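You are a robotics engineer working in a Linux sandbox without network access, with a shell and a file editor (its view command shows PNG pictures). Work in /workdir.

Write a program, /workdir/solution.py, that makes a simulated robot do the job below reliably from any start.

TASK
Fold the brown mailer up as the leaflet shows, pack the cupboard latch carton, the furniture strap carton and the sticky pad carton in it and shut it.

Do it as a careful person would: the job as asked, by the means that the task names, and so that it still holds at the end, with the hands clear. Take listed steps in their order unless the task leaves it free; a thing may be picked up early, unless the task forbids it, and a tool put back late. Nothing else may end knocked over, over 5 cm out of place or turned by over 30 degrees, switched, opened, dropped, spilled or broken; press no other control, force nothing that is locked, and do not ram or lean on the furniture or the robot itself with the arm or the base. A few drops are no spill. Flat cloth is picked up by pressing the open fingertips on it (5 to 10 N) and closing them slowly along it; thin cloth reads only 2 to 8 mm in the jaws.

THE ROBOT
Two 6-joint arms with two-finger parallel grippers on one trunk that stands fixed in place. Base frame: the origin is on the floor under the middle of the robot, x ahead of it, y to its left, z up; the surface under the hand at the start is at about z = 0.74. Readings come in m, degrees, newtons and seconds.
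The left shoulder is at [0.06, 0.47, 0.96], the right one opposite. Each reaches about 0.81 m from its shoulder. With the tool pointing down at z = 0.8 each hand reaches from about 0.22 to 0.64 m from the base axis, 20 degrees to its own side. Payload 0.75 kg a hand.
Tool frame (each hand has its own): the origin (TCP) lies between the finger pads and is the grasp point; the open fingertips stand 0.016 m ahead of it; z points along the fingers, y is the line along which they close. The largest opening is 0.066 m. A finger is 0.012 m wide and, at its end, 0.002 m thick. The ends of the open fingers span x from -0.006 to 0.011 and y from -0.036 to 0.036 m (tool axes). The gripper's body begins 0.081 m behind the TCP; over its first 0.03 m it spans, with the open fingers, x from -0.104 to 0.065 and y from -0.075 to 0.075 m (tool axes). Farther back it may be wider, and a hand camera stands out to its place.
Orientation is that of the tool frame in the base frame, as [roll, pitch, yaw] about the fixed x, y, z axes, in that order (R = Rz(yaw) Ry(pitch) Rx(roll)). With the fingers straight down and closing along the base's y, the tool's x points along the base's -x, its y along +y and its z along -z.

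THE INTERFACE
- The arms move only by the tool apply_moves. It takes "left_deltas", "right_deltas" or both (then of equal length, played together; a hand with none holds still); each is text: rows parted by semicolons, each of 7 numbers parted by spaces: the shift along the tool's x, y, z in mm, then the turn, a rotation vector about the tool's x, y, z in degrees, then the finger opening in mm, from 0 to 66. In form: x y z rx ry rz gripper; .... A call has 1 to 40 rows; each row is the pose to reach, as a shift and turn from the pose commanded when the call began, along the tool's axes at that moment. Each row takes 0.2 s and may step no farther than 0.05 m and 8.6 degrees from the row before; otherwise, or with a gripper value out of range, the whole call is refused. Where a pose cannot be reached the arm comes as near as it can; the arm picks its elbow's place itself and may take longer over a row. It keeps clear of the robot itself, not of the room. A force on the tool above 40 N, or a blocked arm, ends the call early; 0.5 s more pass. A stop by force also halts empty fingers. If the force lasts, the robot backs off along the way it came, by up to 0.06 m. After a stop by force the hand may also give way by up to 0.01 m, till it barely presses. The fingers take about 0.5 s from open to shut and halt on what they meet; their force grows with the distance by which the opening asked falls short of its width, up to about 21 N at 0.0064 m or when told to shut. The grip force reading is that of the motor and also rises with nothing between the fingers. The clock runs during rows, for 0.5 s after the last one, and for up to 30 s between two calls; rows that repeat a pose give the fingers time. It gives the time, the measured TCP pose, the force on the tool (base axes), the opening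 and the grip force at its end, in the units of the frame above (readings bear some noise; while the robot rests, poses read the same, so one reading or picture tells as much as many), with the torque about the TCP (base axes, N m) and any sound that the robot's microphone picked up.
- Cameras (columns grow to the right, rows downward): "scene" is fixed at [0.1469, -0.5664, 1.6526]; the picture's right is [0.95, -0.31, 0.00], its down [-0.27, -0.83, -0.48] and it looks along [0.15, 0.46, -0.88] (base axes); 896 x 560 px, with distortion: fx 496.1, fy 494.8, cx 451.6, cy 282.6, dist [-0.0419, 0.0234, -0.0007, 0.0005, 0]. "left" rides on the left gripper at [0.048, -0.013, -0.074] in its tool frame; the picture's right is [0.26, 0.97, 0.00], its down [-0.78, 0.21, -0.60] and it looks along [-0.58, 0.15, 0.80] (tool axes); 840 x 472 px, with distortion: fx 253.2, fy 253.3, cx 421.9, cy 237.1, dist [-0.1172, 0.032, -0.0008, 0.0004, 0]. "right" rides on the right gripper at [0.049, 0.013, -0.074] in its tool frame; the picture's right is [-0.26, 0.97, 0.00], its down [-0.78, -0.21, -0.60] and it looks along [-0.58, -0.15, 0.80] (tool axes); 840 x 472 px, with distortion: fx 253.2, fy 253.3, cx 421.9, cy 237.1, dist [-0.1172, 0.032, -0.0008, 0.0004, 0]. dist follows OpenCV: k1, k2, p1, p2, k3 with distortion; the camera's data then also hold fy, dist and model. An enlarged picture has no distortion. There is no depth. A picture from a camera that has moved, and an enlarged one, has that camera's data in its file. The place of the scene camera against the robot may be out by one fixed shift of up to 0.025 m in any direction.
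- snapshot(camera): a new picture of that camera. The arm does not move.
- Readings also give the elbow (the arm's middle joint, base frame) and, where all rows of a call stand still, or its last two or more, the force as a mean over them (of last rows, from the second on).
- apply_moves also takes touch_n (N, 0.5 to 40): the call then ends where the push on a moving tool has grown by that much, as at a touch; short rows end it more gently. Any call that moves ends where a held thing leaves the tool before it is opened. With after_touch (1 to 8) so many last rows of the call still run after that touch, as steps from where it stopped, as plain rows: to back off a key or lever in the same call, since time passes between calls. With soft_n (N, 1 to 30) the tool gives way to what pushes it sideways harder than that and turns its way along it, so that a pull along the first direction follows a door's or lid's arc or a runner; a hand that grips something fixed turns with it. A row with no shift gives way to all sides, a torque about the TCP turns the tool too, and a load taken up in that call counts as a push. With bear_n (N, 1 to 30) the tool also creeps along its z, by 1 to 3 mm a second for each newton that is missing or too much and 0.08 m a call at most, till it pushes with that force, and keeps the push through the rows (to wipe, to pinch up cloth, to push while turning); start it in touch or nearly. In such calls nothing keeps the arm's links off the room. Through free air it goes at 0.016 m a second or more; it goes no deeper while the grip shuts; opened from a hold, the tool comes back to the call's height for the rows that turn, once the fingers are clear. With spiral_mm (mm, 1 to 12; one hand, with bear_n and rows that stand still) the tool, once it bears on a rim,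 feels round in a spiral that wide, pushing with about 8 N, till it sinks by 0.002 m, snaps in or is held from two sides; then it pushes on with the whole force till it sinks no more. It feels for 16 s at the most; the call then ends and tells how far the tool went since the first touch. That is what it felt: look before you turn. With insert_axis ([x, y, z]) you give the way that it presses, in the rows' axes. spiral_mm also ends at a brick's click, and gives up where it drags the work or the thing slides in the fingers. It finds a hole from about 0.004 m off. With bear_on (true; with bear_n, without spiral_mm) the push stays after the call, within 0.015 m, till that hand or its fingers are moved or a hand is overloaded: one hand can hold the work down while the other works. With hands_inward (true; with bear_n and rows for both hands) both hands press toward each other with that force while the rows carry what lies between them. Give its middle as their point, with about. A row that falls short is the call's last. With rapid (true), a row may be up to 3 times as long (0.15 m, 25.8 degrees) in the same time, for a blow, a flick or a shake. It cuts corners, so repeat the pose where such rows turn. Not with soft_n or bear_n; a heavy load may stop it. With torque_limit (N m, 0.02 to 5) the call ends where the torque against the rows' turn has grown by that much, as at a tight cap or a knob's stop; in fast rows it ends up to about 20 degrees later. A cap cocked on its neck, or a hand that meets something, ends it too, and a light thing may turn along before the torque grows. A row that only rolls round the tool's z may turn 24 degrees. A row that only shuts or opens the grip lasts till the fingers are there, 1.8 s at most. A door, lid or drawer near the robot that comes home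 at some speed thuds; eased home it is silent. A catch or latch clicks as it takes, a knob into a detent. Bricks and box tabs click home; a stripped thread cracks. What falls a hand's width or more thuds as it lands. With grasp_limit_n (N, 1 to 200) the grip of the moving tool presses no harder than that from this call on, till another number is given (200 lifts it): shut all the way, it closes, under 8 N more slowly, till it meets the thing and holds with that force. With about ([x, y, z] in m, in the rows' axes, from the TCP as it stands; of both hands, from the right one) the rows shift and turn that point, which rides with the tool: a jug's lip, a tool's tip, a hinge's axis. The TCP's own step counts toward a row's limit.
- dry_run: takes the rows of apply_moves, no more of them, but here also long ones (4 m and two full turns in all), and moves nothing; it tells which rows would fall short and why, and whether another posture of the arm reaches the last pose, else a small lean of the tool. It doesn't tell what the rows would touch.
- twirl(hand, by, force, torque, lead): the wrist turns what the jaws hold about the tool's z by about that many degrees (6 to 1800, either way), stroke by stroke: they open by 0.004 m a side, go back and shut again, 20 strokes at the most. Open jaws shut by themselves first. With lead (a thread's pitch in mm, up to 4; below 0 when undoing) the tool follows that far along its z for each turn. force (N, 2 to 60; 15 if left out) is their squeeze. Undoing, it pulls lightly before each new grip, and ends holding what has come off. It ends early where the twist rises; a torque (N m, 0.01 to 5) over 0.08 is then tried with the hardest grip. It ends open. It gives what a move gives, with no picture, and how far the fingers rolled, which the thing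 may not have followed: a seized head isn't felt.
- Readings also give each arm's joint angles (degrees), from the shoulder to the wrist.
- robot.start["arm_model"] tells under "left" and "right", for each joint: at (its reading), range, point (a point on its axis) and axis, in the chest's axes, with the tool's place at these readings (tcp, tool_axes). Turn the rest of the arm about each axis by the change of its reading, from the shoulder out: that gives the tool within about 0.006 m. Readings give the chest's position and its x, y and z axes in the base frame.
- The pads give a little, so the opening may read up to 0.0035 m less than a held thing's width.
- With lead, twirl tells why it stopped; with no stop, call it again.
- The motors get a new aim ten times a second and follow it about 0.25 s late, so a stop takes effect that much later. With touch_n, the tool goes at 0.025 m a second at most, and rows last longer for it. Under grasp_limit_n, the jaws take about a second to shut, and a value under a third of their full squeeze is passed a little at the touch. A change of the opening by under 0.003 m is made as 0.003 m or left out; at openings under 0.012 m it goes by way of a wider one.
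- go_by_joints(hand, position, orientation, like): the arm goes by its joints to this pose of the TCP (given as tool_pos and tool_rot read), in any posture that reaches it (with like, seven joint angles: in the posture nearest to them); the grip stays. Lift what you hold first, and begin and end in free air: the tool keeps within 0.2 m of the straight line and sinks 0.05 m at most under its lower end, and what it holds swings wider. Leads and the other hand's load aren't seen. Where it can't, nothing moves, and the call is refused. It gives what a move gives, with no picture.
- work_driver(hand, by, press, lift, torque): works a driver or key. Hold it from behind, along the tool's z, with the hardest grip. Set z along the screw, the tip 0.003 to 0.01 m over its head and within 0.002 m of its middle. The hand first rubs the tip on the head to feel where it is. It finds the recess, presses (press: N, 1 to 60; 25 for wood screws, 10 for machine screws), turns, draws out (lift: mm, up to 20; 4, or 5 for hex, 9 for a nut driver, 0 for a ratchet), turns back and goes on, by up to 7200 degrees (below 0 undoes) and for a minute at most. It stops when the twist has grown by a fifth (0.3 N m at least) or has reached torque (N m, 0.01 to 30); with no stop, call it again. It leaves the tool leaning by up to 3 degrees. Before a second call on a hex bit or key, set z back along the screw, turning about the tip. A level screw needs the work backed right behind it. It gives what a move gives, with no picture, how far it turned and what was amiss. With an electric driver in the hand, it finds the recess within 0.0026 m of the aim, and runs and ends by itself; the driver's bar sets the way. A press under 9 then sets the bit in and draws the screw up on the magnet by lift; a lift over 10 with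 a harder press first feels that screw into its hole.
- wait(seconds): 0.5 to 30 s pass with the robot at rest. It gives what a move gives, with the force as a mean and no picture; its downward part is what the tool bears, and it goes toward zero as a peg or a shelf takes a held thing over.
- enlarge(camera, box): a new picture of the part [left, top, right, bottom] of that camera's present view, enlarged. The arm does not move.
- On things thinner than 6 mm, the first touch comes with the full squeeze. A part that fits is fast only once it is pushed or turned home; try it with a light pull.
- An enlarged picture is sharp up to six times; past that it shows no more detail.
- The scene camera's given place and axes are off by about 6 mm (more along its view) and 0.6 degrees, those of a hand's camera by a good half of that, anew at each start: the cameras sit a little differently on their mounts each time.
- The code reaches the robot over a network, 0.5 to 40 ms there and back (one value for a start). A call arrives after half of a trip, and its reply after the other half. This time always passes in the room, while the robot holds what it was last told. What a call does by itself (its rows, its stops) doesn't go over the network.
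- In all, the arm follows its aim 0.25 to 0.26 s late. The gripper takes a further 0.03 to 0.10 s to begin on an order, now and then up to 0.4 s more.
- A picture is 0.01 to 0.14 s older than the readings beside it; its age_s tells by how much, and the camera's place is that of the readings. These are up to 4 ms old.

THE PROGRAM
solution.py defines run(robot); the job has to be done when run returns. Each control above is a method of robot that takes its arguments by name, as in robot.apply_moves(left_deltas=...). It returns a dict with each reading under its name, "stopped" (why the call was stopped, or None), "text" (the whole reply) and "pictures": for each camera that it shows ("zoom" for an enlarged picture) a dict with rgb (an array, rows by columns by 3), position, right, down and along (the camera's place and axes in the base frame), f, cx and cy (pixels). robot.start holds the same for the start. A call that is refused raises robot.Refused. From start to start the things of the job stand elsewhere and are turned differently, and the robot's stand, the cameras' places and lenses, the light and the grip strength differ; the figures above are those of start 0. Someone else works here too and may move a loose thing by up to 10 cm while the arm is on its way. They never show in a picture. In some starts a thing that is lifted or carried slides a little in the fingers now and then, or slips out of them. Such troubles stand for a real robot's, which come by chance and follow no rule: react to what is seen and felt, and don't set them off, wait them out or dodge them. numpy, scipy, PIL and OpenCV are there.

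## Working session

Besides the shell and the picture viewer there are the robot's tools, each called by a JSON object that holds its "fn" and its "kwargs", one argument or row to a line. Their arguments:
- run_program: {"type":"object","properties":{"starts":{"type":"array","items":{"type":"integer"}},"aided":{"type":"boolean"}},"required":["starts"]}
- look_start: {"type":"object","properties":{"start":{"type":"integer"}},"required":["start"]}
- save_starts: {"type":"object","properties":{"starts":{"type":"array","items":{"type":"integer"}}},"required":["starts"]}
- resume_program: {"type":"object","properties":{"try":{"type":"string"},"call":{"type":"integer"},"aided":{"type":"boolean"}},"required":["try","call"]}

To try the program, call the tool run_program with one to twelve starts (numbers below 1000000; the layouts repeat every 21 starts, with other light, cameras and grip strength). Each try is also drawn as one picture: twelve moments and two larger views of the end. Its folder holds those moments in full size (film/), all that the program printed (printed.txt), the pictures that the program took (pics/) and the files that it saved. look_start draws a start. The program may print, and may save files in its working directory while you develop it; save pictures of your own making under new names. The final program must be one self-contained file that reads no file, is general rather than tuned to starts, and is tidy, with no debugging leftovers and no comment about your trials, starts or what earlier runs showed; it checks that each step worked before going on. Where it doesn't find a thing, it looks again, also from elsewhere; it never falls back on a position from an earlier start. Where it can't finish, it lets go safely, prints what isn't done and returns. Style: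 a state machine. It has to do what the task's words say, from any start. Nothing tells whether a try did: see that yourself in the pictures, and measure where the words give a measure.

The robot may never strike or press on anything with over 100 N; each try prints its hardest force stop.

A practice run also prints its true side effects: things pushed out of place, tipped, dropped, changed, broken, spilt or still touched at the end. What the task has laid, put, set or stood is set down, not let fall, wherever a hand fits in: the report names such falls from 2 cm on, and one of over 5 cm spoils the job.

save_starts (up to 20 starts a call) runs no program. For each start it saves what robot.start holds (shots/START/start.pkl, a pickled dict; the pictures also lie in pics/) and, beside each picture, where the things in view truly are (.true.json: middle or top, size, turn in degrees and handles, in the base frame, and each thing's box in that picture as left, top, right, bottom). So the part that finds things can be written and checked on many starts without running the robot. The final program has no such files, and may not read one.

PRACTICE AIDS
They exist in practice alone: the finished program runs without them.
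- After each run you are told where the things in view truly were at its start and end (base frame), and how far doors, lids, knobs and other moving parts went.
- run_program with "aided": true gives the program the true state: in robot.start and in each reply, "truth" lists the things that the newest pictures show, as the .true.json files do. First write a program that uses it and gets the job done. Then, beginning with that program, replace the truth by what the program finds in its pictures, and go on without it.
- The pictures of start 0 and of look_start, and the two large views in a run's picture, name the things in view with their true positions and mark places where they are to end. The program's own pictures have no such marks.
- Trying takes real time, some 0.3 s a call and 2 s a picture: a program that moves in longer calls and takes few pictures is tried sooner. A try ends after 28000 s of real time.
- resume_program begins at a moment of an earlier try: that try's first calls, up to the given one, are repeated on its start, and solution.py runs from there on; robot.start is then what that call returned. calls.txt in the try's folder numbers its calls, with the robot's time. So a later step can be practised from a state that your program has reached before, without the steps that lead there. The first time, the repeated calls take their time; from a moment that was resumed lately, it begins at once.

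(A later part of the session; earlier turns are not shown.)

```bash
cd /workdir/runs/060_start2; grep -v "measure_arms\|travel\|recover" trace.txt | cut -c1-165 | awk '/fold the right side/,/fold the tuck/' | head -150
```

```text
== fold the right side  ck07_226.pkl t372 real540
  hold_ears:10<side:3            #227 l tip [  1.4  88.9 125.4] err [-1.7  0.6 -4. ] F [-4  3 -1] w65.7
 LOOK hold_ears:11<side:3 p74 [393.6  -8. ] 2.4 461/513 461/513 | dB -5.4 3.0 0.4 z0 t0 fw=71(71) bw=65(65) lfe=91(90) lbe=88(90) (0s)
  hold_ears:12<side:3            #230 l tip [ 3.4 90.9 79.3] err [-0.   0.8 -0.2] F [0 0 3] w65.7
  hold_ears:14<side:3            #235 l tip [ 0.5 89.5 59. ] err [ 0.5 -0.6  0.7] F [ 0 -2 26] w26.4
  lift_edge:2<raise_side:11      #236 r tip [  -3.9 -216.4   49.1] err [-0.9  0.4 -0.9] F [-4 -2  1] w51.2
 LOOK lift_edge:3<raise_side:11 p76 [391.4  -8.1] 3.0 115/165 118/163 | dB -7.6 2.9 1.0 z0 t0 (0s)
  lift_edge:12<raise_side:11     #239 r tip [  -4.9 -216.7   12.8] err [-1.9 -0.6 -0.7] F [1 0 3] w51.2
  lift_edge:14<raise_side:11     #243 r tip [  -4.  -215.9    3.4] err [-1.   0.1 -0.1] F [ 0 -2 16] w51.2
  lift_edge:15<raise_side:11     #244 r tip [  -3.6 -209.2    3.7] err [-0.6  0.9  0.3] F [-6 -9  5] w50.5
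  lift_edge:17<raise_side:11     #245 r tip [  -4.9 -208.6   16.3] err [-1.9  0.7 -1.7] F [ 5 -5 -4] w50.8
  lift_edge:17<raise_side:11     #246 r tip [  -4.6 -205.9   28.9] err [-1.6  0.7 -2.1] F [ 5 -4 -3] w50.8
  lift_edge:17<raise_side:11     #247 r tip [  -4.6 -201.8   42. ] err [-1.6  0.4 -1.4] F [ 5 -3 -2] w50.5
  lift_edge:17<raise_side:11     #248 r tip [  -4.7 -197.7   51.6] err [-1.7 -1.7 -3.1] F [ 4 -3 -2] w50.2
  lift_edge:17<raise_side:11     #249 r tip [  -5.  -190.1   61.7] err [-2.  -1.8 -3. ] F [ 3 -3  0] w49.9
  lift_edge:17<raise_side:11     #250 r tip [  -4.7 -181.8   70.8] err [-1.7 -2.5 -2.4] F [ 3 -3  2] w49.6
  lift_edge:18<raise_side:11     #251 r tip [  -3.6 -212.8   81.3] err [-0.6  0.7  0.1] F [ 5  2 -3] w49.0
 LOOK lift_edge:20<raise_side:11 p77 [394.   -7.4] 2.3 164/230 165/230 | dB -4.0 2.6 0.3 z0 t0 rwt=10(4) riw=6(13) (0s)
  raise_side:13<side:7           #253 r tip [  -3.4 -232.7   23.9] err [-0.4 -0.5 -0.6] F [0 0 2] w40.0
  raise_side:15<side:7           #254 r tip [  -2.4 -141.8  121.5] err [ 0.6 -1.2 -0.1] F [ 0  0 -4] w40.3
  raise_side:16<side:7           #255 r tip [  -0.2 -251.2  105.2] err [ 2.8 -1.2  0.2] F [2 0 2] w40.0
 LOOK raise_side:18<side:7 p78 [394.9  -7.2] 2.3 217/320 217/320 | dB -3.1 2.8 0.3 z0 t0 rwt=10(6) riw=8(14) (0s)
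  roll_side:22<side:8            #257 r tip [  -2.4 -253.7   76.5] err [ 0.6 -1.6  0.1] F [ 0 -1  2] w0.0
  roll_side:23<side:8            #258 r tip [  -0.6 -162.5   62.1] err [ 2.4 -2.5  0.1] F [ 0 -2 -3] w0.0
  roll_side:25<side:8            #259 r tip [ -1.2 -98.8  74.5] err [ 1.8 -1.9 -1. ] F [-3 -3  3] w24.5
  roll_side:26<side:8            #260 r tip [ -2.6 -82.1  77.3] err [0.4 4.7 4.4] F [-3 -6  4] w24.2
  roll_side:27<side:8            #261 r tip [ -4.3 -82.2  59.3] err [-1.3  4.6  5.4] F [-5 -8 26] w26.4
  roll_side:29<side:8            #262 r tip [ -6.8 -73.2  21.9] err [-3.8  2.9 -1. ] F [-2 -1  4] w41.8
  roll_side:30<side:8            #263 r tip [ -4.4 -88.3  19.6] err [-1.4  1.7 -1.4] F [5 6 0] w9.0
  roll_side:31<side:8            #264 r tip [ -5.2 -89.2  19.4] err [-2.2  0.8 -1.6] F [-4 -5  3] w8.7
  roll_side:33<side:8            #265 r tip [ -9.4 -89.4   5.8] err [-6.4  0.6 -8.2] F [ 4  5 11] w9.0
  roll_side:34<side:8            #266 r tip [ -6.9 -85.8  87.6] err [-3.9  0.2 -2.4] F [ 0 -1 -4] w35.7
  roll_side:36<side:8            #267 r tip [ -3.8 -80.4  80.9] err [-0.8 -1.4 -1.1] F [-4 -2  2] w0.0
  roll_side:37<side:8            #268 r tip [ -3.5 -72.8  74.6] err [-0.5  6.2  6.6] F [-2  1 28] w0.0
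  roll_side:38<side:8            #269 r tip [  -2.2 -148.2  120.8] err [0.8 1.8 0.8] F [ 4  2 -3] w0.0
  lift_off:2<side:10             #271 l tip [ -8.1  90.1 157.9] err [ 0.8  0.5 -0.6] F [ 2 -1 -4] w29.8
 LOOK side:12 p80 [392.6  -5.4] 2.3 546/704 557/671 545/736 521/793 555/718 573/747 541/735 522/793 | dB -5.4 4.6 0.3 z0 t0 row=48(51) rwt=49(41) riw=53(65) (6s)
!!  the right outer wall stands at 48 degrees
      [f81] dB -5.4 4.6 0.3 z0 t0 rwt=49(41) riw=53(65)
== fold the right side  ck07_282.pkl t477 real683
  hold_ears:10<side:3            #283 l tip [ -0.2  88.9 125.6] err [-2.1 -1.3 -1.3] F [-4  5  0] w63.5
 LOOK hold_ears:11<side:3 p83 [393.2  -6.6] 2.3 348/406 348/406 | dB -4.8 3.4 0.3 z0 t0 fw=77(78) bw=73(74) lfe=92(91) lbe=90(90) rwt=49(41) riw=53(65) (0s)
  hold_ears:12<side:3            #286 l tip [ 1.4 89.9 75.8] err [-0.8  0.4 -1.1] F [0 1 2] w63.5
  hold_ears:14<side:3            #291 l tip [ 0.4 89.8 58.3] err [ 0.4  0.4 -0.1] F [ 2 -2 26] w26.0
  roll_side:19<side:8            #292 r tip [  -3.1 -162.    49.5] err [-0.1 -0.  -1.4] F [-4 -1  3] w24.2
  roll_side:20<side:8            #293 r tip [ -1.7 -99.8  68.4] err [ 1.3 -2.9 -0.6] F [ 1 -1 -4] w24.2
  roll_side:26<side:8            #294 r tip [ -5.7 -82.9  75.2] err [-2.7  3.9  2.2] F [-3 -9 -2] w25.1
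  roll_side:27<side:8            #295 r tip [ -8.2 -84.6  49.1] err [-5.2  2.2 -4.9] F [-4 -6 18] w26.7
  roll_side:29<side:8            #296 r tip [ -4.5 -74.7  21.7] err [-1.5  1.4 -1.1] F [-4 -3  2] w43.1
  roll_side:30<side:8            #297 r tip [ -3.  -88.6  20.2] err [ 0.   1.4 -0.8] F [4 4 1] w9.0
  roll_side:31<side:8            #298 r tip [ -3.6 -89.5  20.7] err [-0.6  0.5 -0.3] F [-3 -5  3] w8.7
  roll_side:33<side:8            #299 r tip [ -5.7 -89.7   9.1] err [-2.7  0.3 -4.9] F [ 5  7 11] w9.0
  roll_side:34<side:8            #300 r tip [ -4.4 -84.4  88.8] err [-1.4  1.6 -1.2] F [ 0  1 -5] w35.7
  roll_side:36<side:8            #301 r tip [ -3.5 -77.7  82. ] err [-0.5  1.3  0. ] F [-4 -2  2] w0.0
    TEXT heard: click, click
  roll_side:37<side:8            #302 r tip [ -1.1 -78.   68.6] err [1.9 1.  0.6] F [ 1  5 20] w0.0
  roll_side:38<side:8            #303 r tip [  -1.7 -149.   120.5] err [1.3 1.  0.5] F [ 5  2 -3] w0.0
  lift_off:2<side:10             #305 l tip [ -5.7  94.  157.8] err [ 1.9  2.1 -0.1] F [ 0 -1 -4] w29.8
 LOOK side:12 p85 [394.6  -2.8] -0.1 440/641 421/606 337/568 401/729 443/640 422/610 379/667 397/728 | dB -6.4 4.2 -0.1 z0 t0 row=99(90) rwt=92(91) riw=86(88) (5s)
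== fold the left side  ck08_308.pkl t538 real772
  hold_base:5<side:5             #309 r tip [-29.3 -42.2 108.8] err [-2.3 -2.2 -1.2] F [-4 -4 -1] w66.0
 LOOK hold_base:6<side:5 p87 [394.6  -3.9] -0.1 324/486 327/486 | dB -6.4 3.1 -0.1 z0 t0 (0s)
  hold_base:7<side:5             #312 r tip [-15.1 -40.2   9.4] err [ 1.9 -0.2 -0.6] F [1 1 2] w0.0
  hold_base:8<side:5             #313 r tip [-14.8 -40.1   2.9] err [ 2.2 -0.1  0.1] F [ 1  1 28] w0.0
  lift_edge:2<raise_side:11      #314 l tip [ -0.6 216.4  49.4] err [ 2.4 -0.4 -0.6] F [-3  3  0] w49.0
 LOOK lift_edge:3<raise_side:11 p89 [398.2  -1.9] 0.7 76/120 85/123 | dB -2.8 5.1 0.7 z0 t0 (0s)
  lift_edge:12<raise_side:11     #317 l tip [ -3.4 216.8  14.2] err [-0.4  0.8  0.8] F [1 0 2] w49.0
  lift_edge:14<raise_side:11     #322 l tip [ -2.7 215.4   3.5] err [ 0.3 -0.6  0. ] F [-2  2  8] w49.3
  lift_edge:15<raise_side:11     #323 l tip [ -4.2 208.3   3.7] err [-1.2 -1.7  0.3] F [-2  7  3] w50.2
  lift_edge:17<raise_side:11     #324 l tip [ -4.3 208.   17.4] err [-1.3 -1.4 -0.5] F [ 5  2 -3] w50.5
  lift_edge:17<raise_side:11     #325 l tip [ -4.4 205.8  31. ] err [-1.4 -0.9  0. ] F [ 6  2 -3] w50.2
  lift_edge:17<raise_side:11     #326 l tip [ -4.6 202.8  41.6] err [-1.6  0.6 -1.8] F [ 6  3 -1] w50.2
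  lift_edge:17<raise_side:11     #327 l tip [ -8.  193.7  52. ] err [-5.  -2.3 -2.8] F [ 5  0 -3] w49.3
  lift_edge:17<raise_side:11     #328 l tip [ -9.6 185.9  60.7] err [-6.6 -2.4 -4.1] F [ 5 -1 -3] w49.3
  lift_edge:17<raise_side:11     #329 l tip [ -9.8 180.1  68. ] err [-6.8  0.8 -5.3] F [ 5 -2 -3] w49.3
  lift_edge:18<raise_side:11     #330 l tip [ -4.4 213.4  80.9] err [-1.4 -0.2 -0.3] F [ 4 -2 -3] w49.0
 LOOK lift_edge:20<raise_side:11 p90 [395.9  -2.9] 0.1 124/234 111/239 121/235 107/241 | dB -5.1 4.1 0.1 z0 t0 lwt=10(-1) liw=-4(-0) (1s)
  raise_side:13<side:7           #332 l tip [ -3.5 233.3  13.1] err [-0.5  0.3  0.6] F [-1  0  1] w40.3
  raise_side:15<side:7           #333 l tip [ -3.1 149.5 115.2] err [-0.1  1.7 -2. ] F [ 0 -1 -4] w40.3
  raise_side:16<side:7           #334 l tip [ -3.7 249.5 105.9] err [-0.7 -0.5  0.9] F [ 4 -2 -2] w40.3
 LOOK raise_side:18<side:7 p91 [395.6  -4.4] -0.1 191/329 194/331 | dB -5.4 2.6 -0.1 z0 t0 lwt=8(0) liw=-12(1) (0s)
  roll_side:22<side:8            #336 l tip [ -4.6 258.4  66.7] err [-1.6  1.7  0.1] F [0 1 1] w0.0
  roll_side:23<side:8            #337 l tip [ -0.6 160.1  63.4] err [2.4 0.1 1.4] F [-2  0 -2] w0.0
  roll_side:25<side:8            #338 l tip [ -0.3 101.1  73.7] err [ 2.7  4.3 -1.8] F [-3  6  3] w23.6
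  roll_side:26<side:8            #339 l tip [ 1.6 86.  75.5] err [ 4.6 -0.8  2.6] F [-3 10  4] w24.2
  roll_side:27<side:8            #340 l tip [-3.7 85.  51.3] err [-0.7 -1.8 -2.7] F [ 1  2 17] w26.7
  roll_side:29<side:8            #341 l tip [-5.9 74.3 22.5] err [-2.9 -1.8 -0.3] F [-1  1  4] w42.2
  roll_side:30<side:8            #342 l tip [-3.2 88.5 20.6] err [-0.2 -1.5 -0.4] F [ 3 -5 -2] w12.1
    TEXT heard: click, click
  roll_side:31<side:8            #343 l tip [-3.9 90.5 20. ] err [-0.9  0.5 -1. ] F [-4  6  4] w9.0
  roll_side:34<side:8            #344 l tip [-6.3 85.9 85.5] err [-3.3 -0.1 -4.5] F [ 0 -1 -3] w36.0
  roll_side:36<side:8            #345 l tip [-4.4 77.7 80.1] err [-1.4 -1.3 -1.9] F [-3  3  2] w0.0
  roll_side:37<side:8            #346 l tip [-3.  77.6 67.2] err [ 0.  -1.4 -0.8] F [-1 -2 23] w0.0
  roll_side:38<side:8            #347 l tip [ -2.3 148.7 119.6] err [ 0.7 -1.3 -0.4] F [ 4 -2 -3] w0.0
  lift_off:2<side:10             #349 r tip [-22.3 -39.4 101. ] err [ 1.4  0.2 -1.9] F [ 0  1 -3] w0.0
 LOOK side:12 p93 [396.2  -2.8] 1.1 315/509 356/580 266/475 314/619 335/543 355/578 264/496 316/619 | dB -5.8 3.2 1.1 z0 t0 low=89(90) lwt=58(94) liw=58(85) (6s)
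!!  the left wall top stands at 58 degrees
      [f94] dB -5.8 3.2 1.1 z0 t0 lwt=58(94) liw=58(85)
== fold the left side  ck08_359.pkl t640 real946
  hold_base:5<side:5             #360 r tip [-28.1 -40.9 108.3] err [-1.1 -0.9 -1.7] F [-3 -5  0] w66.0
 LOOK hold_base:6<side:5 p96 [395.6  -3. ] 1.0 213/404 213/404 212/404 212/404 | dB -6.4 3.0 1.0 z0 t0 fw=97(89) lwt=58(94) (1s)
  hold_base:7<side:5             #363 r tip [-16.3 -40.5   9.2] err [ 0.7 -0.5 -0.8] F [1 0 2] w0.0
  hold_base:8<side:5             #364 r tip [-16.5 -40.8   2.9] err [ 0.5 -0.8  0.1] F [-2  1 25] w0.0
  roll_side:19<side:8            #365 l tip [ -2.3 161.2  49.5] err [ 0.7 -0.8 -1.4] F [-3  2  2] w24.5
  roll_side:20<side:8            #366 l tip [-3.7 96.5 70.6] err [-0.7 -0.5  1.7] F [ 2  0 -4] w24.5
  roll_side:26<side:8            #367 l tip [-6.3 84.3 76.5] err [-3.3 -2.5  3.5] F [-5 10 -1] w26.0
  roll_side:27<side:8            #368 l tip [-10.9  84.6  48.6] err [-7.9 -2.2 -5.3] F [-4  5 17] w26.7
  roll_side:29<side:8            #369 l tip [-4.9 77.5 21. ] err [-1.9  1.4 -1.9] F [-4  4  1] w41.8
  roll_side:30<side:8            #370 l tip [-4.4 89.2 19.9] err [-1.4 -0.8 -1.1] F [ 4 -6 -1] w9.3
  roll_side:31<side:8            #371 l tip [-7.3 90.4 20. ] err [-4.3  0.4 -1. ] F [-5  6  2] w9.0
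  roll_side:33<side:8            #372 l tip [-8.2 90.1  6.6] err [-5.2  0.1 -7.4] F [ 2 -4 11] w9.0
  roll_side:34<side:8            #373 l tip [-4.  85.7 89.7] err [-1.  -0.3 -0.3] F [ 1 -2 -4] w35.7
  roll_side:36<side:8            #374 l tip [-4.  79.7 81. ] err [-1.   0.7 -1. ] F [-2  3  2] w0.0
  roll_side:37<side:8            #375 l tip [-3.9 79.  68.2] err [-0.9 -0.   0.2] F [ 1 -1 25] w0.0
  roll_side:38<side:8            #376 l tip [ -2.8 150.  121.6] err [0.2 0.  1.6] F [ 5 -1 -4] w0.0
  lift_off:2<side:10             #378 r tip [-24.3 -40.  100.9] err [ 0.6  0.3 -2. ] F [ 0  0 -2] w0.0
 LOOK side:12 p98 [395.8  -4.2] 2.3 325/522 325/559 267/551 320/619 365/558 347/604 289/532 324/620 | dB -5.2 1.8 1.3 z0 t0 low=99(90) lwt=92(94) liw=85(86) (5s)
== fold the tuck flap  ck09_381.pkl t697 real1049
```

```bash
cd /workdir/runs/060_start5; grep -v "measure_arms\|travel\|recover" trace.txt | cut -c1-165 | awk '/fold the back wall/,/== end/' | grep -v "lift_edge:1[0-9]\|swing_wall:[34]\|fold_ear" | head -90; ls /workdir/runs/060_start5/*.jpg /workdir/runs/060_start2/*.jpg
```

```text
== fold the back wall  ck03_117.pkl t169 real183
 LOOK wall:3 p47 [299.5   7. ] -4.5 813/851 813/851 | dB 2.5 -1.0 -0.5 z1 t0 lbe=-0(0) rbe=-0(0) (2s)
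  hold_base:5<swing_wall:23      #120 r tip [-41.9 -16.6 108.6] err [-1.9 -1.6 -1.4] F [-2 -6  0] w66.0
 LOOK hold_base:6<swing_wall:23 p49 [299.6   7.5] -4.5 650/676 650/676 | dB 2.6 -0.5 -0.5 z1 t0 (0s)
  hold_base:7<swing_wall:23      #123 r tip [-30.8 -16.6   7.7] err [-0.8 -1.6 -2.3] F [-1 -1  2] w0.0
  hold_base:8<swing_wall:23      #124 r tip [-28.6 -13.8   3. ] err [1.4 1.2 0.2] F [ 0  0 27] w0.0
  lift_edge:2<swing_wall:25      #125 l tip [100.1 124.3  49.2] err [-0.9  0.8 -0.8] F [-5  3  1] w50.8
 LOOK lift_edge:3<swing_wall:25 p51 [301.1   7.3] -4.5 182/202 182/202 | dB 4.1 -0.7 -0.5 z0 t0 (0s)
 LOOK lift_edge:20<swing_wall:25 p52 [300.7   7.3] -4.6 181/197 181/197 | dB 3.7 -0.7 0.4 z0 t0 lbe=4(6) (0s)
!!  the left back ear did not come up
      [f53] dB 3.7 -0.7 0.4 z0 t0
== fold the back wall  ck03_147.pkl t209 real243
 LOOK wall:3 p55 [300.    7.1] -4.5 816/847 816/847 | dB 3.0 -0.9 0.5 z0 t0 lbe=5(6) rbe=-0(0) (2s)
  hold_base:5<swing_wall:23      #150 r tip [-39.1 -16.2 108.7] err [ 0.9 -1.2 -1.3] F [-3 -6  0] w66.0
 LOOK hold_base:6<swing_wall:23 p57 [300.    7.6] -4.5 637/668 637/668 | dB 3.0 -0.4 0.5 z0 t0 (0s)
  hold_base:7<swing_wall:23      #153 r tip [-30.5 -13.    9.4] err [-0.5  2.  -0.6] F [-1  1  1] w0.0
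  hold_base:8<swing_wall:23      #154 r tip [-30.  -14.    3.2] err [-0.   1.   0.4] F [ 0  3 29] w0.0
  lift_edge:2<swing_wall:25      #155 l tip [ 99.3 125.4  51.3] err [-1.7  1.9  1.3] F [-4  4  0] w51.4
 LOOK lift_edge:3<swing_wall:25 p59 [301.3   7.4] -4.5 180/203 180/203 | dB 4.3 -0.6 0.5 z0 t0 (0s)
 LOOK lift_edge:20<swing_wall:25 p60 [301.    7.4] -4.6 178/192 178/192 | dB 4.0 -0.6 0.4 z0 t0 lbe=23(23) (0s)
  swing_wall:27<wall:9           #172 l tip [102.7 135.8  38.2] err [-0.8 -1.5  1.7] F [-4  2  1] w36.3
  swing_wall:29<wall:9           #175 l tip [104.2  94.9   9.7] err [ 0.7  2.7 -1.6] F [-4  3  2] w13.7
  swing_wall:50<wall:9           #189 l tip [ 58.1 182.5  73. ] err [2.3 2.4 0.4] F [ 4 -1 -5] w35.8
  lift_off:2<swing_wall:51       #190 r tip [  -5.4 -209.2  105.1] err [-0.2 -0.5  0.6] F [ 1  0 -4] w0.0
 LOOK wall:11 p64 [383.4  -3.1] -1.3 526/605 627/724 | dB 2.4 -1.1 -0.3 z0 t0 lbe=-11(-9) rbe=-2(-4) (2s)
== fold the front wall  ck04_193.pkl t278 real374
 LOOK wall:3 p66 [382.8  -3.3] -1.2 629/724 629/724 | dB 1.8 -1.3 -0.2 z0 t0 lfe=1(1) (2s)
  hold_base:5<swing_wall:23      #196 r tip [-27.1 -12.6 104.6] err [-0.1  2.4 -5.4] F [-5 -6  0] w65.8
 LOOK hold_base:6<swing_wall:23 p68 [384.1  -2.4] -1.3 494/574 495/574 | dB 3.1 -0.4 -0.3 z0 t0 (0s)
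  hold_base:7<swing_wall:23      #199 r tip [-16.4 -16.6  11.4] err [ 0.6 -1.6  1.4] F [0 0 2] w0.0
  hold_base:8<swing_wall:23      #200 r tip [-16.  -16.4   3.2] err [ 1.  -1.4  0.4] F [-3 -4 27] w0.0
  lift_edge:2<swing_wall:25      #201 l tip [-99.9 123.5  48.8] err [ 1.1 -0.  -1.2] F [-2  3  2] w49.8
 LOOK lift_edge:3<swing_wall:25 p70 [384.6  -2.2] -1.2 193/212 193/212 | dB 3.6 -0.2 -0.2 z0 t0 (0s)
 LOOK lift_edge:20<swing_wall:25 p71 [384.1  -2.6] -1.3 223/249 223/249 | dB 3.1 -0.6 -0.3 z0 t0 lfe=19(20) (0s)
  swing_wall:27<wall:9           #214 l tip [-103.9  138.    33.8] err [-0.3 -0.3  0.7] F [-2  2  2] w35.8
  swing_wall:29<wall:9           #215 l tip [-102.    94.5   11.3] err [1.5 2.2 0.1] F [-3  4  2] w14.3
  swing_wall:50<wall:9           #225 l tip [-56.8 173.9  85.5] err [2.  0.2 0.3] F [ 3 -2 -4] w35.8
  lift_off:2<swing_wall:51       #226 r tip [  -4.  -209.2  105.6] err [0.  1.5 0.9] F [ 0  0 -4] w0.0
 LOOK wall:11 p73 [388.   -2.5] -0.8 614/718 615/719 | dB 3.0 -1.5 0.2 z0 t0 lfe=-5(-4) rfe=-7(-6) (2s)
== fold the left ears  ck05_229.pkl t344 real467
  hold_base:5<ears:2             #230 r tip [-30.6 -40.9 109.1] err [-3.6 -0.9 -0.9] F [-4 -5  0] w65.7
 LOOK hold_base:6<ears:2 p75 [389.   -2.2] -0.7 517/624 517/624 | dB 4.0 -1.2 0.3 z0 t0 (0s)
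  hold_base:7<ears:2             #233 r tip [-16.2 -41.    8.7] err [ 0.8 -1.  -1.3] F [0 2 1] w0.0
  hold_base:8<ears:2             #234 r tip [-15.8 -40.7   3.5] err [ 1.2 -0.7  0.7] F [-3 -3 26] w0.0
 LOOK ears:3 p77 [389.4  -1.2] -0.8 344/409 344/409 | dB 3.4 -0.2 0.2 z0 t0 fw=75(77) bw=71(72) lfe=-5(-4) (1s)
  lift_off:2<ears:8              #248 r tip [-21.9 -41.9 101.4] err [ 1.5  0.1 -1.9] F [ 0  1 -3] w0.0
 LOOK ears:10 p79 [390.5  -2.3] -1.7 630/750 630/750 | dB 3.5 -1.3 0.3 z0 t0 lfe=92(91) (3s)
== fold the right ears  ck06_251.pkl t393 real545
  hold_base:5<ears:2             #252 l tip [-29.4  42.3 108.6] err [-2.4  2.3 -1.4] F [-5  5  0] w66.0
 LOOK hold_base:6<ears:2 p81 [391.4  -3.1] -1.9 510/570 510/570 | dB 4.4 -2.1 0.1 z0 t0 (0s)
  hold_base:7<ears:2             #255 l tip [-15.   42.1   7.6] err [ 2.   2.1 -2.4] F [-1  0  1] w0.0
  hold_base:8<ears:2             #256 l tip [-14.4  41.6   3.7] err [2.6 1.6 0.9] F [-3  3 24] w0.0
 LOOK ears:3 p83 [391.3  -3.7] -1.6 282/388 282/388 | dB 3.3 -2.7 0.4 z0 t0 fw=72(74) bw=68(69) rfe=-7(-6) (1s)
  lift_off:2<ears:8              #270 l tip [-22.   40.6 102.5] err [-0.3 -1.5 -1.1] F [ 0  0 -4] w0.0
 LOOK ears:10 p85 [390.7  -2.3] -1.4 648/772 648/772 | dB 2.7 -1.3 -0.4 z0 t0 rfe=91(90) rbe=93(92) (3s)
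== fold the right side  ck07_273.pkl t444 real622
  hold_ears:10<side:3            #274 l tip [  1.   87.8 126.4] err [-1.5 -0.7 -3. ] F [-4  4  0] w65.8
 LOOK hold_ears:11<side:3 p87 [391.3  -3.1] -1.5 453/512 453/512 | dB 3.3 -2.1 -0.5 z0 t0 fw=71(71) bw=66(66) lfe=90(91) lbe=91(92) (0s)
  hold_ears:12<side:3            #277 l tip [ 2.  88.8 79.2] err [-0.5 -0.8 -0.2] F [ 1 -1  2] w65.8
  hold_ears:14<side:3            #280 l tip [-8.5 99.8 35.5] err [ -8.6  10.2 -22.9] F [-1  0  1] w29.1
  lift_edge:2<raise_side:11      #281 r tip [  -1.9 -217.1   50.9] err [ 1.1 -0.3  0.9] F [-3 -2  2] w51.0
 LOOK lift_edge:3<raise_side:11 p89 [394.6  -2.5] -2.4 84/157 105/167 | dB 2.6 -1.5 -0.4 z0 t0 fw=85(60) bw=85(74) (0s)
 LOOK lift_edge:20<raise_side:11 p90 [392.8   9.1] -3.5 85/230 118/224 118/224 117/224 | dB 2.8 -1.9 0.5 z0 t0 fw=85(60) bw=85(72) lfe=90(103) rwt=9(0) riw=-9(0) (1s
!!  the right inner wall did not come up
      [f91] dB 2.8 -1.9 0.5 z0 t0 fw=85(60) bw=85(72) lfe=90(102) rwt=9(0) riw=-9(0)
== fold the right side  ck07_305.pkl t499 real683
  hold_ears:10<side:3            #306 l tip [ -2.7  88.  122.2] err [-2.8 -1.6  0.5] F [-4  3  0] w39.1
 LOOK hold_ears:11<side:3 p93 [393.1   9.1] -3.6 240/505 239/505 244/505 239/505 | dB 3.1 -1.9 0.4 z0 t0 fw=82(60) bw=85(72) lfe=89(91) lbe=97(92) (1s)
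  hold_ears:12<side:3            #309 l tip [-0.4 87.5 71.6] err [ 1.3 -0.6 -1. ] F [ 0 -1  2] w42.1
  hold_ears:14<side:3            #314 l tip [-6.3 97.3 36.3] err [ -6.4   9.2 -22. ] F [-2  3  2] w30.4
  lift_edge:2<raise_side:11      #315 r tip [  -2.8 -216.2   51. ] err [0.2 0.6 1. ] F [-3 -3  2] w49.9
 LOOK lift_edge:3<raise_side:11 p95 [391.7   9.3] -2.7 98/171 97/170 | dB 3.7 -1.7 0.3 z0 t0 fw=85(61) bw=85(70) rwt=9(0) riw=-9(0) (0s)
 LOOK lift_edge:20<raise_side:11 p96 [391.8  19.9] -3.4 81/230 118/223 117/223 117/223 | dB 3.8 -2.1 -0.4 z0 t0 fw=85(61) bw=85(69) lfe=89(102) rwt=2(1) riw=-0(1) (1
!!  the right inner wall did not come up
      [f97] dB 3.8 -2.1 -0.4 z0 t0 fw=85(61) bw=85(69) lfe=89(102)
== end t552 real746
/workdir/runs/060_start2/f081_trouble.jpg
/workdir/runs/060_start2/f094_trouble.jpg
/workdir/runs/060_start2/f105_trouble.jpg
/workdir/runs/060_start5/f053_trouble.jpg
/workdir/runs/060_start5/f091_trouble.jpg
/workdir/runs/060_start5/f097_trouble.jpg
```

View /workdir/runs/060_start5/f091_trouble.jpg

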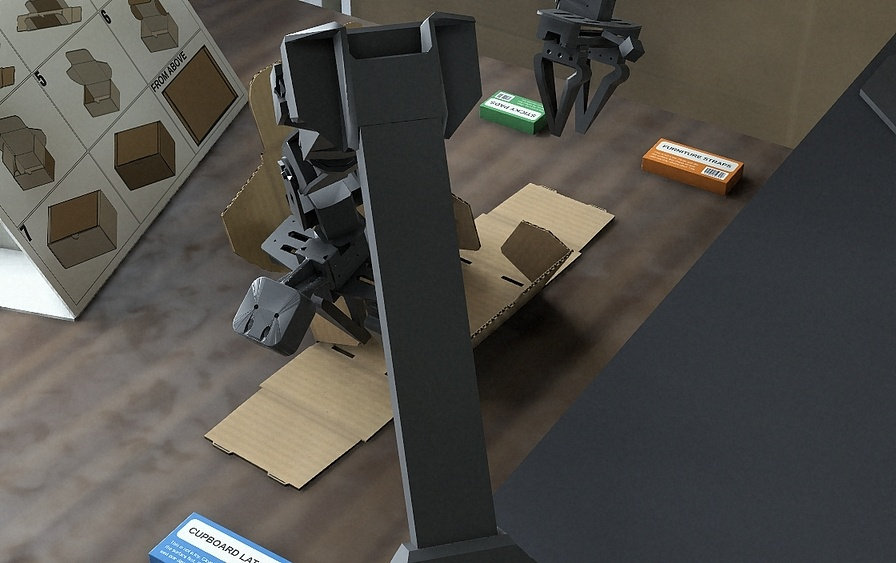

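View /workdir/runs/060_start2/f081_trouble.jpg

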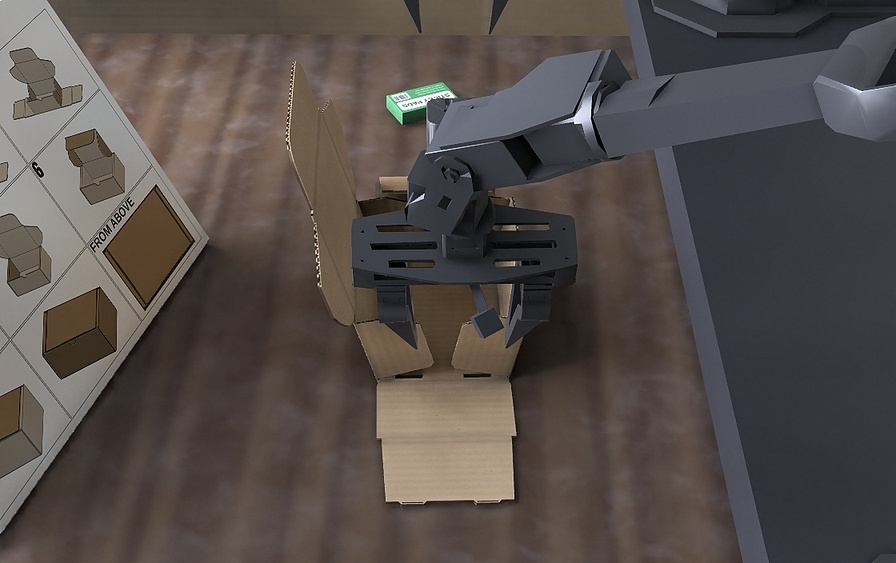

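```bash
cd /workdir/dev; cat show.py rl.py rp.py; cd /workdir/runs/060_start5; grep "swing_wall:[34]" trace.txt | cut -c1-140; grep fold_ear trace.txt | cut -c1-140 | head -12
```

```text
import sys, pickle, glob, os
src = ''.join(open('/workdir/dev/%s.py' % n).read() for n in ('core', 'vision0', 'box', 'track', 'find'))
exec(src)
def rundir(r): return glob.glob('/workdir/runs/%s*' % r)[0]
def load(r, n):
    d = pickle.load(open('%s/pic%03d.pkl' % (rundir(r), n), 'rb'))
    pic = dict(d['pic']); pic['rgb'] = cv2.imdecode(d['png'], 1)
    A = d['hands'][d['cam']]
    pose = Pose(*d['pose']); eye = TIP * Pose(A[0], A[1]).inverse() * pose
    v = View(pic, pose, (eye, A[2]))
    box = Mailer(Pose(*d['box'][:2]), d['box'][2]) if d['box'] else None
    return v, box, d, pic
def fit_of(r, n):
    for k in (n, n + 1):
        f = '%s/fit%03d.pkl' % (rundir(r), k)
        if os.path.exists(f):
            p, R, a = pickle.load(open(f, 'rb')); return Mailer(Pose(p, R), a)
def draw(v, pic, box, s=1.0):
    im = cv2.resize(np.ascontiguousarray(pic['rgb'][:, :, ::-1]), None, fx=s, fy=s)
    if box:
        P = Sight(v, BROWN).edges(box)[0]
        if len(P):
            for p in v.pixels(P): cv2.circle(im, tuple(np.int32((p + .5) * s)), 1, (0, 0, 255), -1)
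    return im
if __name__ == '__main__':
    r = sys.argv[1]; ims = []
    for a in sys.argv[2:]:
        n = int(a.rstrip('n')); v, box, d, pic = load(r, n)
        ims.append(draw(v, pic, None if a.endswith('n') else fit_of(r, n) or box)); cv2.putText(ims[-1], a, (5, 20), 0, .7, (0, 255, 255), 2)
    while len(ims) % 2 and len(ims) > 1: ims.append(ims[0] * 0)
    im = np.vstack([np.hstack(ims[i:i + 2]) for i in range(0, len(ims), 2)])
    cv2.imwrite('/workdir/v/a.png', im)
from show import *
import time
HUE={'left':(.11,.14),'right':(.17,.175)}
def relook(r,ns,reach,seek,loose,guesses=({},),pre={},hue=HUE):
    L=[load(r,n) for n in ns]; b0=L[0][1].bent(pre); sights=[Sight(l[0],hue[l[2]['cam']]) for l in L]; t=time.time(); out=[]
    T=L[-1][2]['truth']|L[0][2]['truth']
    for radius in (0,reach):
        for g in guesses:
            b,m,n=fit_mailer(sights,b0.bent(g),radius,seek,loose); out.append((m-.35*n,b))
            print(radius,m,n,round(m-.35*n),b.pose.p[:2].round(1),' '.join('%s=%.0f(%s)'%(''.join(w[0] for w in k.split()),b.angles[k],T.get(k,{}).get('now')) for k in seek|loose))
    print('%.1fs'%(time.time()-t)); return L,sights,max(out,key=lambda o:o[0])[1]
def rp(f,*pairs):
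    s=open('/workdir/dev/'+f).read()
    for a,b in zip(pairs[::2],pairs[1::2]):
        assert s.count(a)==1,(s.count(a),a)
        s=s.replace(a,b)
    open('/workdir/dev/'+f,'w').write(s)
def between(f,a,b,new):
    s=open('/workdir/dev/'+f).read(); i=s.index(a); j=s.index(b,i); open('/workdir/dev/'+f,'w').write(s[:i]+new+s[j:])
  swing_wall:30<wall:9           #176 l tip [104.5  95.    9.3] err [ 1.  -0.8  1. ] F [1 1 4] w1.9
  swing_wall:32<wall:9           #177 l tip [55.8 99.2 49.5] err [-0.8  0.2  1.2] F [1 2 5] w1.9
  swing_wall:38<wall:9           #178 r tip [-131.4   -3.8    3.1] err [-0.3  1.2  0.3] F [-8  1 14] w0.0
  swing_wall:39<wall:9           #179 r tip [-33.9 -15.3   3. ] err [-2.8 -0.4  0.2] F [-6 -9 18] w0.0
  swing_wall:39<wall:9           #179 l tip [47.5 92.7 49. ] err [-9.1 -6.3 -0.4] F [-5  3  7] w2.2
 LOOK swing_wall:40<wall:9 p62 [380.6  -1.2] -4.5 11/77 32/59 32/59 32/58 | dB 3.6 -0.2 -0.5 z0 t0 lbe=23(3) (0s)
  swing_wall:41<wall:9           #182 l tip [ 57.5 100.1  49.2] err [ 2.1  1.1 -0.1] F [ 5 -2  9] w2.2
  lift_off:2<swing_wall:42       #183 r tip [-20.7 -14.7  99.6] err [ 1.1  0.6 -3.4] F [ 1  0 -3] w0.0
  swing_wall:44<wall:9           #184 r tip [   1.5 -208.8   14.1] err [1.5 1.2 3.3] F [-4 -2  1] w0.0
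  swing_wall:45<wall:9           #185 r tip [   2.6 -208.     4.5] err [2.6 2.  1.7] F [-4 -3 29] w0.0
  swing_wall:46<wall:9           #186 l tip [26.7 95.3 41.2] err [-1.  -0.3  0.9] F [ 5 -3  7] w1.9
  swing_wall:47<wall:9           #187 l tip [21.3 93.8 36.5] err [ 2.2 -0.4  4.3] F [ 7 -6 14] w2.5
  swing_wall:49<wall:9           #188 l tip [63.5 99.9 47.2] err [-0.1  1.  -1.7] F [ 2  2 -2] w1.9
  swing_wall:30<wall:9           #216 l tip [-101.9   95.6    8.9] err [ 1.6 -0.2  0.6] F [ 1 -3  2] w1.9
  swing_wall:32<wall:9           #217 l tip [-55.8 100.4  45.3] err [ 0.7  1.4 -3.1] F [-1  0 -7] w1.9
  swing_wall:41<wall:9           #218 l tip [-53.2 100.6  45.4] err [2.1 1.6 0.1] F [-6  3 16] w1.9
  lift_off:2<swing_wall:42       #219 r tip [-23.5 -17.1  99.1] err [ 0.1 -0.5 -4.1] F [ 0  1 -3] w0.0
  swing_wall:44<wall:9           #220 r tip [   2.5 -212.6   11.7] err [ 2.5 -2.6  0.9] F [-3 -2  1] w0.0
  swing_wall:45<wall:9           #221 r tip [   3.8 -210.6    4.7] err [ 3.8 -0.6  1.9] F [-4 -4 26] w0.0
  swing_wall:46<wall:9           #222 l tip [-26.7  97.4  38.3] err [3.4 1.3 1.2] F [-4  2 10] w1.9
  swing_wall:47<wall:9           #223 l tip [-20.3  96.2  32.8] err [1.8 1.1 3.1] F [-8  6 28] w2.1
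  swing_wall:49<wall:9           #224 l tip [-58.5 100.7  45. ] err [4.4 1.8 0.1] F [-2  4  6] w1.9
  fold_ear:12<ears:6             #237 l tip [-81.6 127.1  12.9] err [ 0.8 -0.9 -0.3] F [-2  2  3] w0.0
  fold_ear:14<ears:6             #238 l tip [-45.7  92.2  21. ] err [ 3.2  2.2 -1. ] F [-2  3  4] w46.8
  fold_ear:15<ears:6             #239 l tip [-51.6  69.7  18.6] err [ 4.   4.7 -1.6] F [-2  5  2] w19.6
  fold_ear:16<ears:6             #240 l tip [-55.9  67.3  18.2] err [ 5.1  2.3 -0.6] F [ 6 -3  1] w5.1
  fold_ear:17<ears:6             #241 l tip [-63.5 156.3  83.3] err [0.9 0.4 1.9] F [ 3 -2 -4] w46.0
  fold_ear:12<ears:6             #242 l tip [ 86.2 127.3   7.5] err [-2.3 -0.7 -1.8] F [-5  3  4] w0.0
  fold_ear:14<ears:6             #243 l tip [53.6 93.7 22.1] err [ 3.   3.7 -0.4] F [-5  3  3] w46.6
  fold_ear:15<ears:6             #244 l tip [67.7 71.9 35.6] err [ 3.9  6.9 -3.4] F [-4  4  3] w21.9
  fold_ear:16<ears:6             #245 l tip [71.8 72.2 35.2] err [ 2.7  7.2 -2. ] F [-7  6  3] w4.0
  fold_ear:17<ears:6             #246 l tip [ 68.9 175.2  74.7] err [0.2 2.3 0.2] F [ 6 -1 -5] w46.0
  fold_ear:12<ears:6             #259 r tip [ -80.  -128.3   14.2] err [ 4.2 -0.3  2.8] F [-2 -2  3] w0.0
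  fold_ear:14<ears:6             #260 r tip [-48.4 -92.   20.3] err [ 1.6 -2.  -2.1] F [-3 -4  3] w46.6
```

```bash
cd /workdir/dev; cat fake.py; cat lay.py | head -40; cd /workdir/runs/060_start6; grep -v "measure_arms\|travel\|recover" trace.txt | cut -c1-165 | awk '/clear the table/,/!!/' | head -40
```

```text
"""Offline run of the job with perfect tracking; reports reach, singularities and clearances.  fake.py LAYOUT [first state] [dx dy dyaw]"""
import sys,pickle,json,glob
from scipy.spatial import cKDTree
G={}; exec(open('/workdir/dev/chk.py').read(),G); parts,poly_dist=G['parts'],G['poly_dist']
src=''.join(open('/workdir/dev/%s.py'%f).read() for f in 'core vision0 box track find job'.split())
S={'__name__':'sol'}; exec(compile(src,'clean.py','exec'),S); globals().update({k:v for k,v in S.items() if k[0]!='_'})
N=int(sys.argv[1]); LAST=int(sys.argv[2]) if len(sys.argv)>2 else 99; OFF=[float(x) for x in sys.argv[3:6]] or [0,0,0]
T={t['name']:t for f in glob.glob(f'/workdir/shots/{N}/pics/*.true.json') for t in json.load(open(f))['things']}
class Rob:
    start=pickle.load(open(f'/workdir/shots/{N}/start.pkl','rb'))
    class Refused(Exception): pass
J=Job(Rob()); ab=lambda n:''.join(x[0] for x in n.split()) if ' ' in n else n
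BENT=[{}]; _bent=Mailer.bent
def bent(s,a): BENT[0]=dict(a); return _bent(s,a)
Mailer.bent=bent; _wi=Way.__init__
def wi(s,*a,**k): _wi(s,*a,**k); s.bent=BENT[0]; BENT[0]={}
Way.__init__=wi
LOW=[]; QUIET=1
def where():
    f=sys._getframe(3); out=[]
    while f and f.f_code.co_name!='step':
        if f.f_code.co_name not in('go','work','carry','move'): out.append('%s:%d'%(f.f_code.co_name,f.f_lineno-f.f_code.co_firstlineno))
        f=f.f_back
    return '<'.join(out[:2])
def report(arm,rows):
    worst={}; other=J.other(arm)
    tree=cKDTree(np.vstack(list(parts(other.goal,other.opening).values())))
    def note(k,d,lim):
        if d<lim: worst[k]=min(worst.get(k,99),d)
    for q,w,b in rows:
        P=parts(arm.pose_at(q),w); note('q5',abs(q[4]),12); note('q6room',175-abs(q[5]),8); note('q2room',71-q[1],3)
        box=J.box and _bent(J.box,b)
        A=np.vstack(list(P.values())); low=A[A[:,2]<740+26]
        if len(low) and J.to_do[0].startswith(('fold','shut')): LOW.append((np.abs(low[:,1]).max(),low[np.abs(low[:,1]).argmax()].round(),where()))
        for k,p in P.items():
            if k not in('tip','fing'): note(k+'/table',p[:,2].min()-740,8)
            note(k+'/plat',np.hypot(np.maximum(p[:,0]-170,0),np.maximum(p[:,2]-833,0)).min(),12)
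            note(k+'/leaf',(600+.2*(p[:,2]-740)-p[:,0])[abs(p[:,1])<190].min(initial=99),10)
            if box and k!='tip':
                for n,poly in PANELS.items(): note(k+'/'+ab(n),poly_dist(poly,box.panel(n).inverse()(p[::2])).min(),1.5 if k=='fing' else 7)
        note('other',tree.query(A)[0].min(),15)
    worst={k:v for k,v in worst.items() if not k.startswith('fing/') or v<-9 or k[5:] in('plat','leaf') or QUIET==0 or sys._getframe(1).f_locals.get('free')}
    if worst: print('  !',where(),arm.name[0],' '.join('%s=%.0f'%x for x in worst.items()))
def move(m,paths,step=25.,free=True,**o):
    out={}
    for a,ways in paths.items():
        m.plan(a,ways,step); rows=[]; before={}
        for way in ways:
            r=m.plan(a,[way],step); b=getattr(way,'bent',{}) if not free else {}
            for i in sorted({len(r)-1,len(r)//2,len(r)//4,3*len(r)//4}):
                t=(i+1)/len(r); rows.append((r[i][0],r[i][1],{k:before.get(k,v)*(1-t)+v*t for k,v in b.items()}))
            before=b; a.wanted=a.joints=a.aim=r[-1][0]; a.opening=a.width=r[-1][1]; m.push[a.name]=r[-1][2]
        out[a]=rows
    for a,rows in out.items(): report(a,rows)
    BENT[0]={}
def swing(m,a,pose,near=None):
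    q=a.joints_for(pose,a.wanted if near is None else near)
    if q is None or (abs(q[[3,5]])>172).any(): raise Trouble('swing %s %s'%(pose.p,q))
    a.wanted=a.joints=a.aim=q
    if J.box: print('  SWING',a.name)
Motion.move=move; Motion.swing=swing; Motion.settle=lambda *a,**k:None
nop=lambda *a,**k:None
t=T['brown mailer']; B0=on_table(t['centre'][0]*1e3,t['centre'][1]*1e3,wrap(t['yaw']+90,180))
C0={n:Carton(n,on_table(T[n]['centre'][0]*1e3,T[n]['centre'][1]*1e3,T[n]['yaw']),CARTONS[n][0]) for n in CARTONS}
def look(s,*a,**k):
    f=sys._getframe(1).f_code.co_name
    if f=='slide' and 'reach' in k: s.box.pose=sys._getframe(1).f_locals['target'].nudged(np.r_[OFF[0]/2,OFF[1]/2,0,0,0,OFF[2]])
    if f=='wall' and 'reach' in k: s.box.pose=WALL_PLACE.nudged(np.r_[OFF[0],OFF[1],0,0,0,OFF[2]])
def pinch(s,arm,way,what,least=1,most=4,step=10): s.work(arm,way,Way(opening=0,dwell=2),step=step); arm.width=least+1.2
Hands.look=look; Hands.view=nop; Hands.scene=nop; Hands.check_pinch=staticmethod(nop); Hands.pinch=pinch
def check_carton(s,arm,name): arm.width=arm.opening=CARTONS[name][0][1]
Hands.check_carton=check_carton
S.update(seek_blank=lambda v:(B0,1),seek_base=lambda s,b,*a:b,Sight=nop,blank_from=lambda v,b:(1,2),fit_eye=lambda a,v:a.eye,
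  calibrate=lambda arms,r:(np.zeros((2,18)),J.box.pose,np.zeros(5)) if print('  sights',len(r[-1][1])) is None else 0,
  seek_carton=lambda v,n,*a:Carton(n,J.box.pose*Pose((0,0,a[0]-740),rot_z(90)),CARTONS[n][0]) if a else J.cartons.get(n,C0[n]))
_park=Hands.park
def park(s,arm,name,g): p=s.cartons[name].pose; _park(s,arm,name,g); print('  parked',ab(name),p.p[:2].round(),'->',s.cartons[name].pose.p[:2].round(),g.upright)
Hands.park=park
while J.to_do and list(J.states).index(J.to_do[0])<LAST:
    print('==',J.to_do[0]); a,*b=J.states[J.to_do[0]]
    def step(): a(*b)
    try: step()
    except Trouble as e:
        import traceback; print('FAILED',repr(e),[(f.f_code.co_name,l-f.f_code.co_firstlineno) for f,l in traceback.walk_tb(e.__traceback__)][2:]); break
    J.to_do=J.to_do[1:]
for k in {l[2] for l in LOW if l[0]>262}: print('low',max((l for l in LOW if l[2]==k),key=lambda x:x[0])[1:])
for _f in ('core','vision0','box','track','find'): exec(open('/workdir/dev/%s.py'%_f).read())
import pickle,json,glob
np.set_printoptions(precision=1,suppress=True,linewidth=200)
for n in range(20):
    s=pickle.load(open(f'/workdir/shots/{n}/start.pkl','rb')); T={}
    for f in glob.glob(f'/workdir/shots/{n}/pics/*.true.json'):
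        d=json.load(open(f)); d=d if isinstance(d,list) else d.get('things',d)
        for t in d: T[t['name']]=t
    o=[]
    for k in ['brown mailer']+list(CARTONS)+[k for k in T if 'leaf' in k or 'sheet' in k]:
        t=T.get(k); o.append('-' if not t else '%4.0f %4.0f %4.0f'%(t['centre'][0]*1e3,t['centre'][1]*1e3,wrap(t['yaw']+90*(k=='brown mailer'),180)))
    e=[]
    for a in SIDE:
        A=Arm(a,s); v=View(s['pictures'][a]); E=forward(A.side,A.joints)[0].inverse()*v.pose; e.append(E.minus(A.eye))
    print('%2d'%n,' | '.join(o),'|',e[0],e[1][:3])
== clear the table  ck01_28.pkl t35 real38
 CARTON p14 clc [428.3 334.1 740. ] 143 h17 mis 1.8 | true [428. 332. 748.] 144 t0
 CARTON p14 clc None | true [428. 332. 748.] 144 t0
 CARTON p14 fsc None | true [ 326. -365.  751.] 42 t0
 CARTON p14 fsc [ 326.2 -365.6  740. ] 43 h16 mis 1.0 | true [ 326. -365.  751.] 42 t0
 CARTON p14 spc None | true [ 464. -388.  748.] 46 t0
 CARTON p14 spc [ 459.1 -381.8  740. ] 49 h42 mis 2.8 | true [ 464. -388.  748.] 46 t0
  approach:13<clear_table:8      #32 l tip [175.5 478.3  56.8] err [ 0.2  0.3 -0.7] F [ 0 -1  2] w66.1
 CARTON p15 clc [426.8 332.1 740. ] 144 h17 mis 0.6 | true [428. 332. 748.] 144 t0
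  pick:4<park:5                  #34 l tip [191.2 459.2  29.1] err [-0.1  0.5 -0.4] F [-4  3  1] w66.1
  pick:6<park:5                  #35 l tip [190.7 458.2   7.6] err [-0.6 -0.5  0.1] F [1 0 2] w66.1
  pick:9<park:5                  #36 l tip [188.8 459.    5.2] err [-2.5  0.3 -2.3] F [-3  2  4] w49.0
  pick:11<park:5                 #37 l tip [190.3 457.3  32.5] err [-1.  -1.4  0. ] F [-1  0 -4] w49.0
  park:9<clear_table:8           #38 l tip [191.7 471.   31.8] err [ 0.4 -0.8 -0.7] F [ 6 -3 -4] w49.0
  set_down:2<park:12             #39 l tip [190.6 471.6   6.2] err [-0.7 -0.2 -1.3] F [0 0 1] w49.0
  set_down:3<park:12             #40 l tip [189.8 471.2   5.3] err [-1.5 -0.6 -2.2] F [-1  0  1] w63.0
  set_down:4<park:12             #41 l tip [191.6 471.   88.2] err [ 0.3 -0.8  0.7] F [ 0  0 -4] w63.0
 LOOK clear_table:10 p17 [ 299.6 -148.4] 7.9 781/825 781/825 | dB -1.4 1.6 -0.1 z0 t0 (0s)
  slide:15<clear_table:11        #45 l tip [ -3.  191.7  70.7] err [-3.   1.7 -2.1] F [-3  5  0] w66.1
  slide:15<clear_table:11        #45 r tip [  -0.4 -188.    70.6] err [-0.4  2.  -2.2] F [-4 -1  1] w66.1
 LOOK slide:16<clear_table:11 p19 [ 299.8 -149. ] 7.9 258/270 258/270 | dB -1.2 1.0 -0.1 z0 t0 (0s)
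    TEXT stopped in row 5 (right hand): the force on the tool passed its limit at 66 N (the readings are from after the stop); the commanded pose is now the measured
  slide:19<clear_table:11        #48 l tip [ -2.7 191.6   4. ] err [0. 0. 0.] F [ 0 -2 -2] w0.0
  slide:19<clear_table:11        #48 r tip [  -1.7 -189.4   18.7] err [0. 0. 0.] F [-3  0  2] w0.0
!!  a move ended early: stopped in row 5 (right hand): the force on the tool passed its limit at 66 N (the readings are from after the stop); the commanded pose is n
== clear the table  ck01_56.pkl t74 real88
 CARTON p22 clc [427.2 345.9 740. ] -0 h17 mis 1.4 | true [427. 344. 748.] 180 t0
 CARTON p22 clc None | true [427. 344. 748.] 180 t0
 CARTON p22 fsc None | true [ 361. -362.  751.] 43 t0
 CARTON p22 fsc [ 361.3 -360.6  740. ] 44 h16 mis 2.2 | true [ 361. -362.  751.] 43 t0
 CARTON p22 spc None | true [ 464. -388.  748.] 46 t0
 CARTON p22 spc [ 458.6 -382.   740. ] 49 h42 mis 2.8 | true [ 464. -388.  748.] 46 t0
 LOOK clear_table:10 p24 [ 329.6 -146.2] 8.9 122/830 775/832 | dB -2.4 0.8 -0.1 z1 t0 (0s)
  slide:15<clear_table:11        #63 l tip [  0.4 191.   68.3] err [ 0.4  1.  -4.5] F [-3  5 -1] w65.7
  slide:15<clear_table:11        #63 r tip [  -1.9 -190.9   71.3] err [-1.9 -0.9 -1.5] F [-5  0  1] w65.7
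 LOOK slide:16<clear_table:11 p26 [ 330.4 -146.8] 8.9 261/276 261/276 | dB -1.6 0.2 -0.1 z1 t0 (0s)
    TEXT stopped in row 6 (right hand): the force on the tool passed its limit at 49 N (the readings are from after the stop); the commanded pose is now the measured
  slide:19<clear_table:11        #66 l tip [ -1.4 190.4   2.7] err [0. 0. 0.] F [ 1 -3 -1] w0.0
  slide:19<clear_table:11        #66 r tip [   0.4 -189.5   18.6] err [0. 0. 0.] F [1 1 2] w0.0
!!  a move ended early: stopped in row 6 (right hand): the force on the tool passed its limit at 49 N (the readings are from after the stop); the commanded pose is n
```

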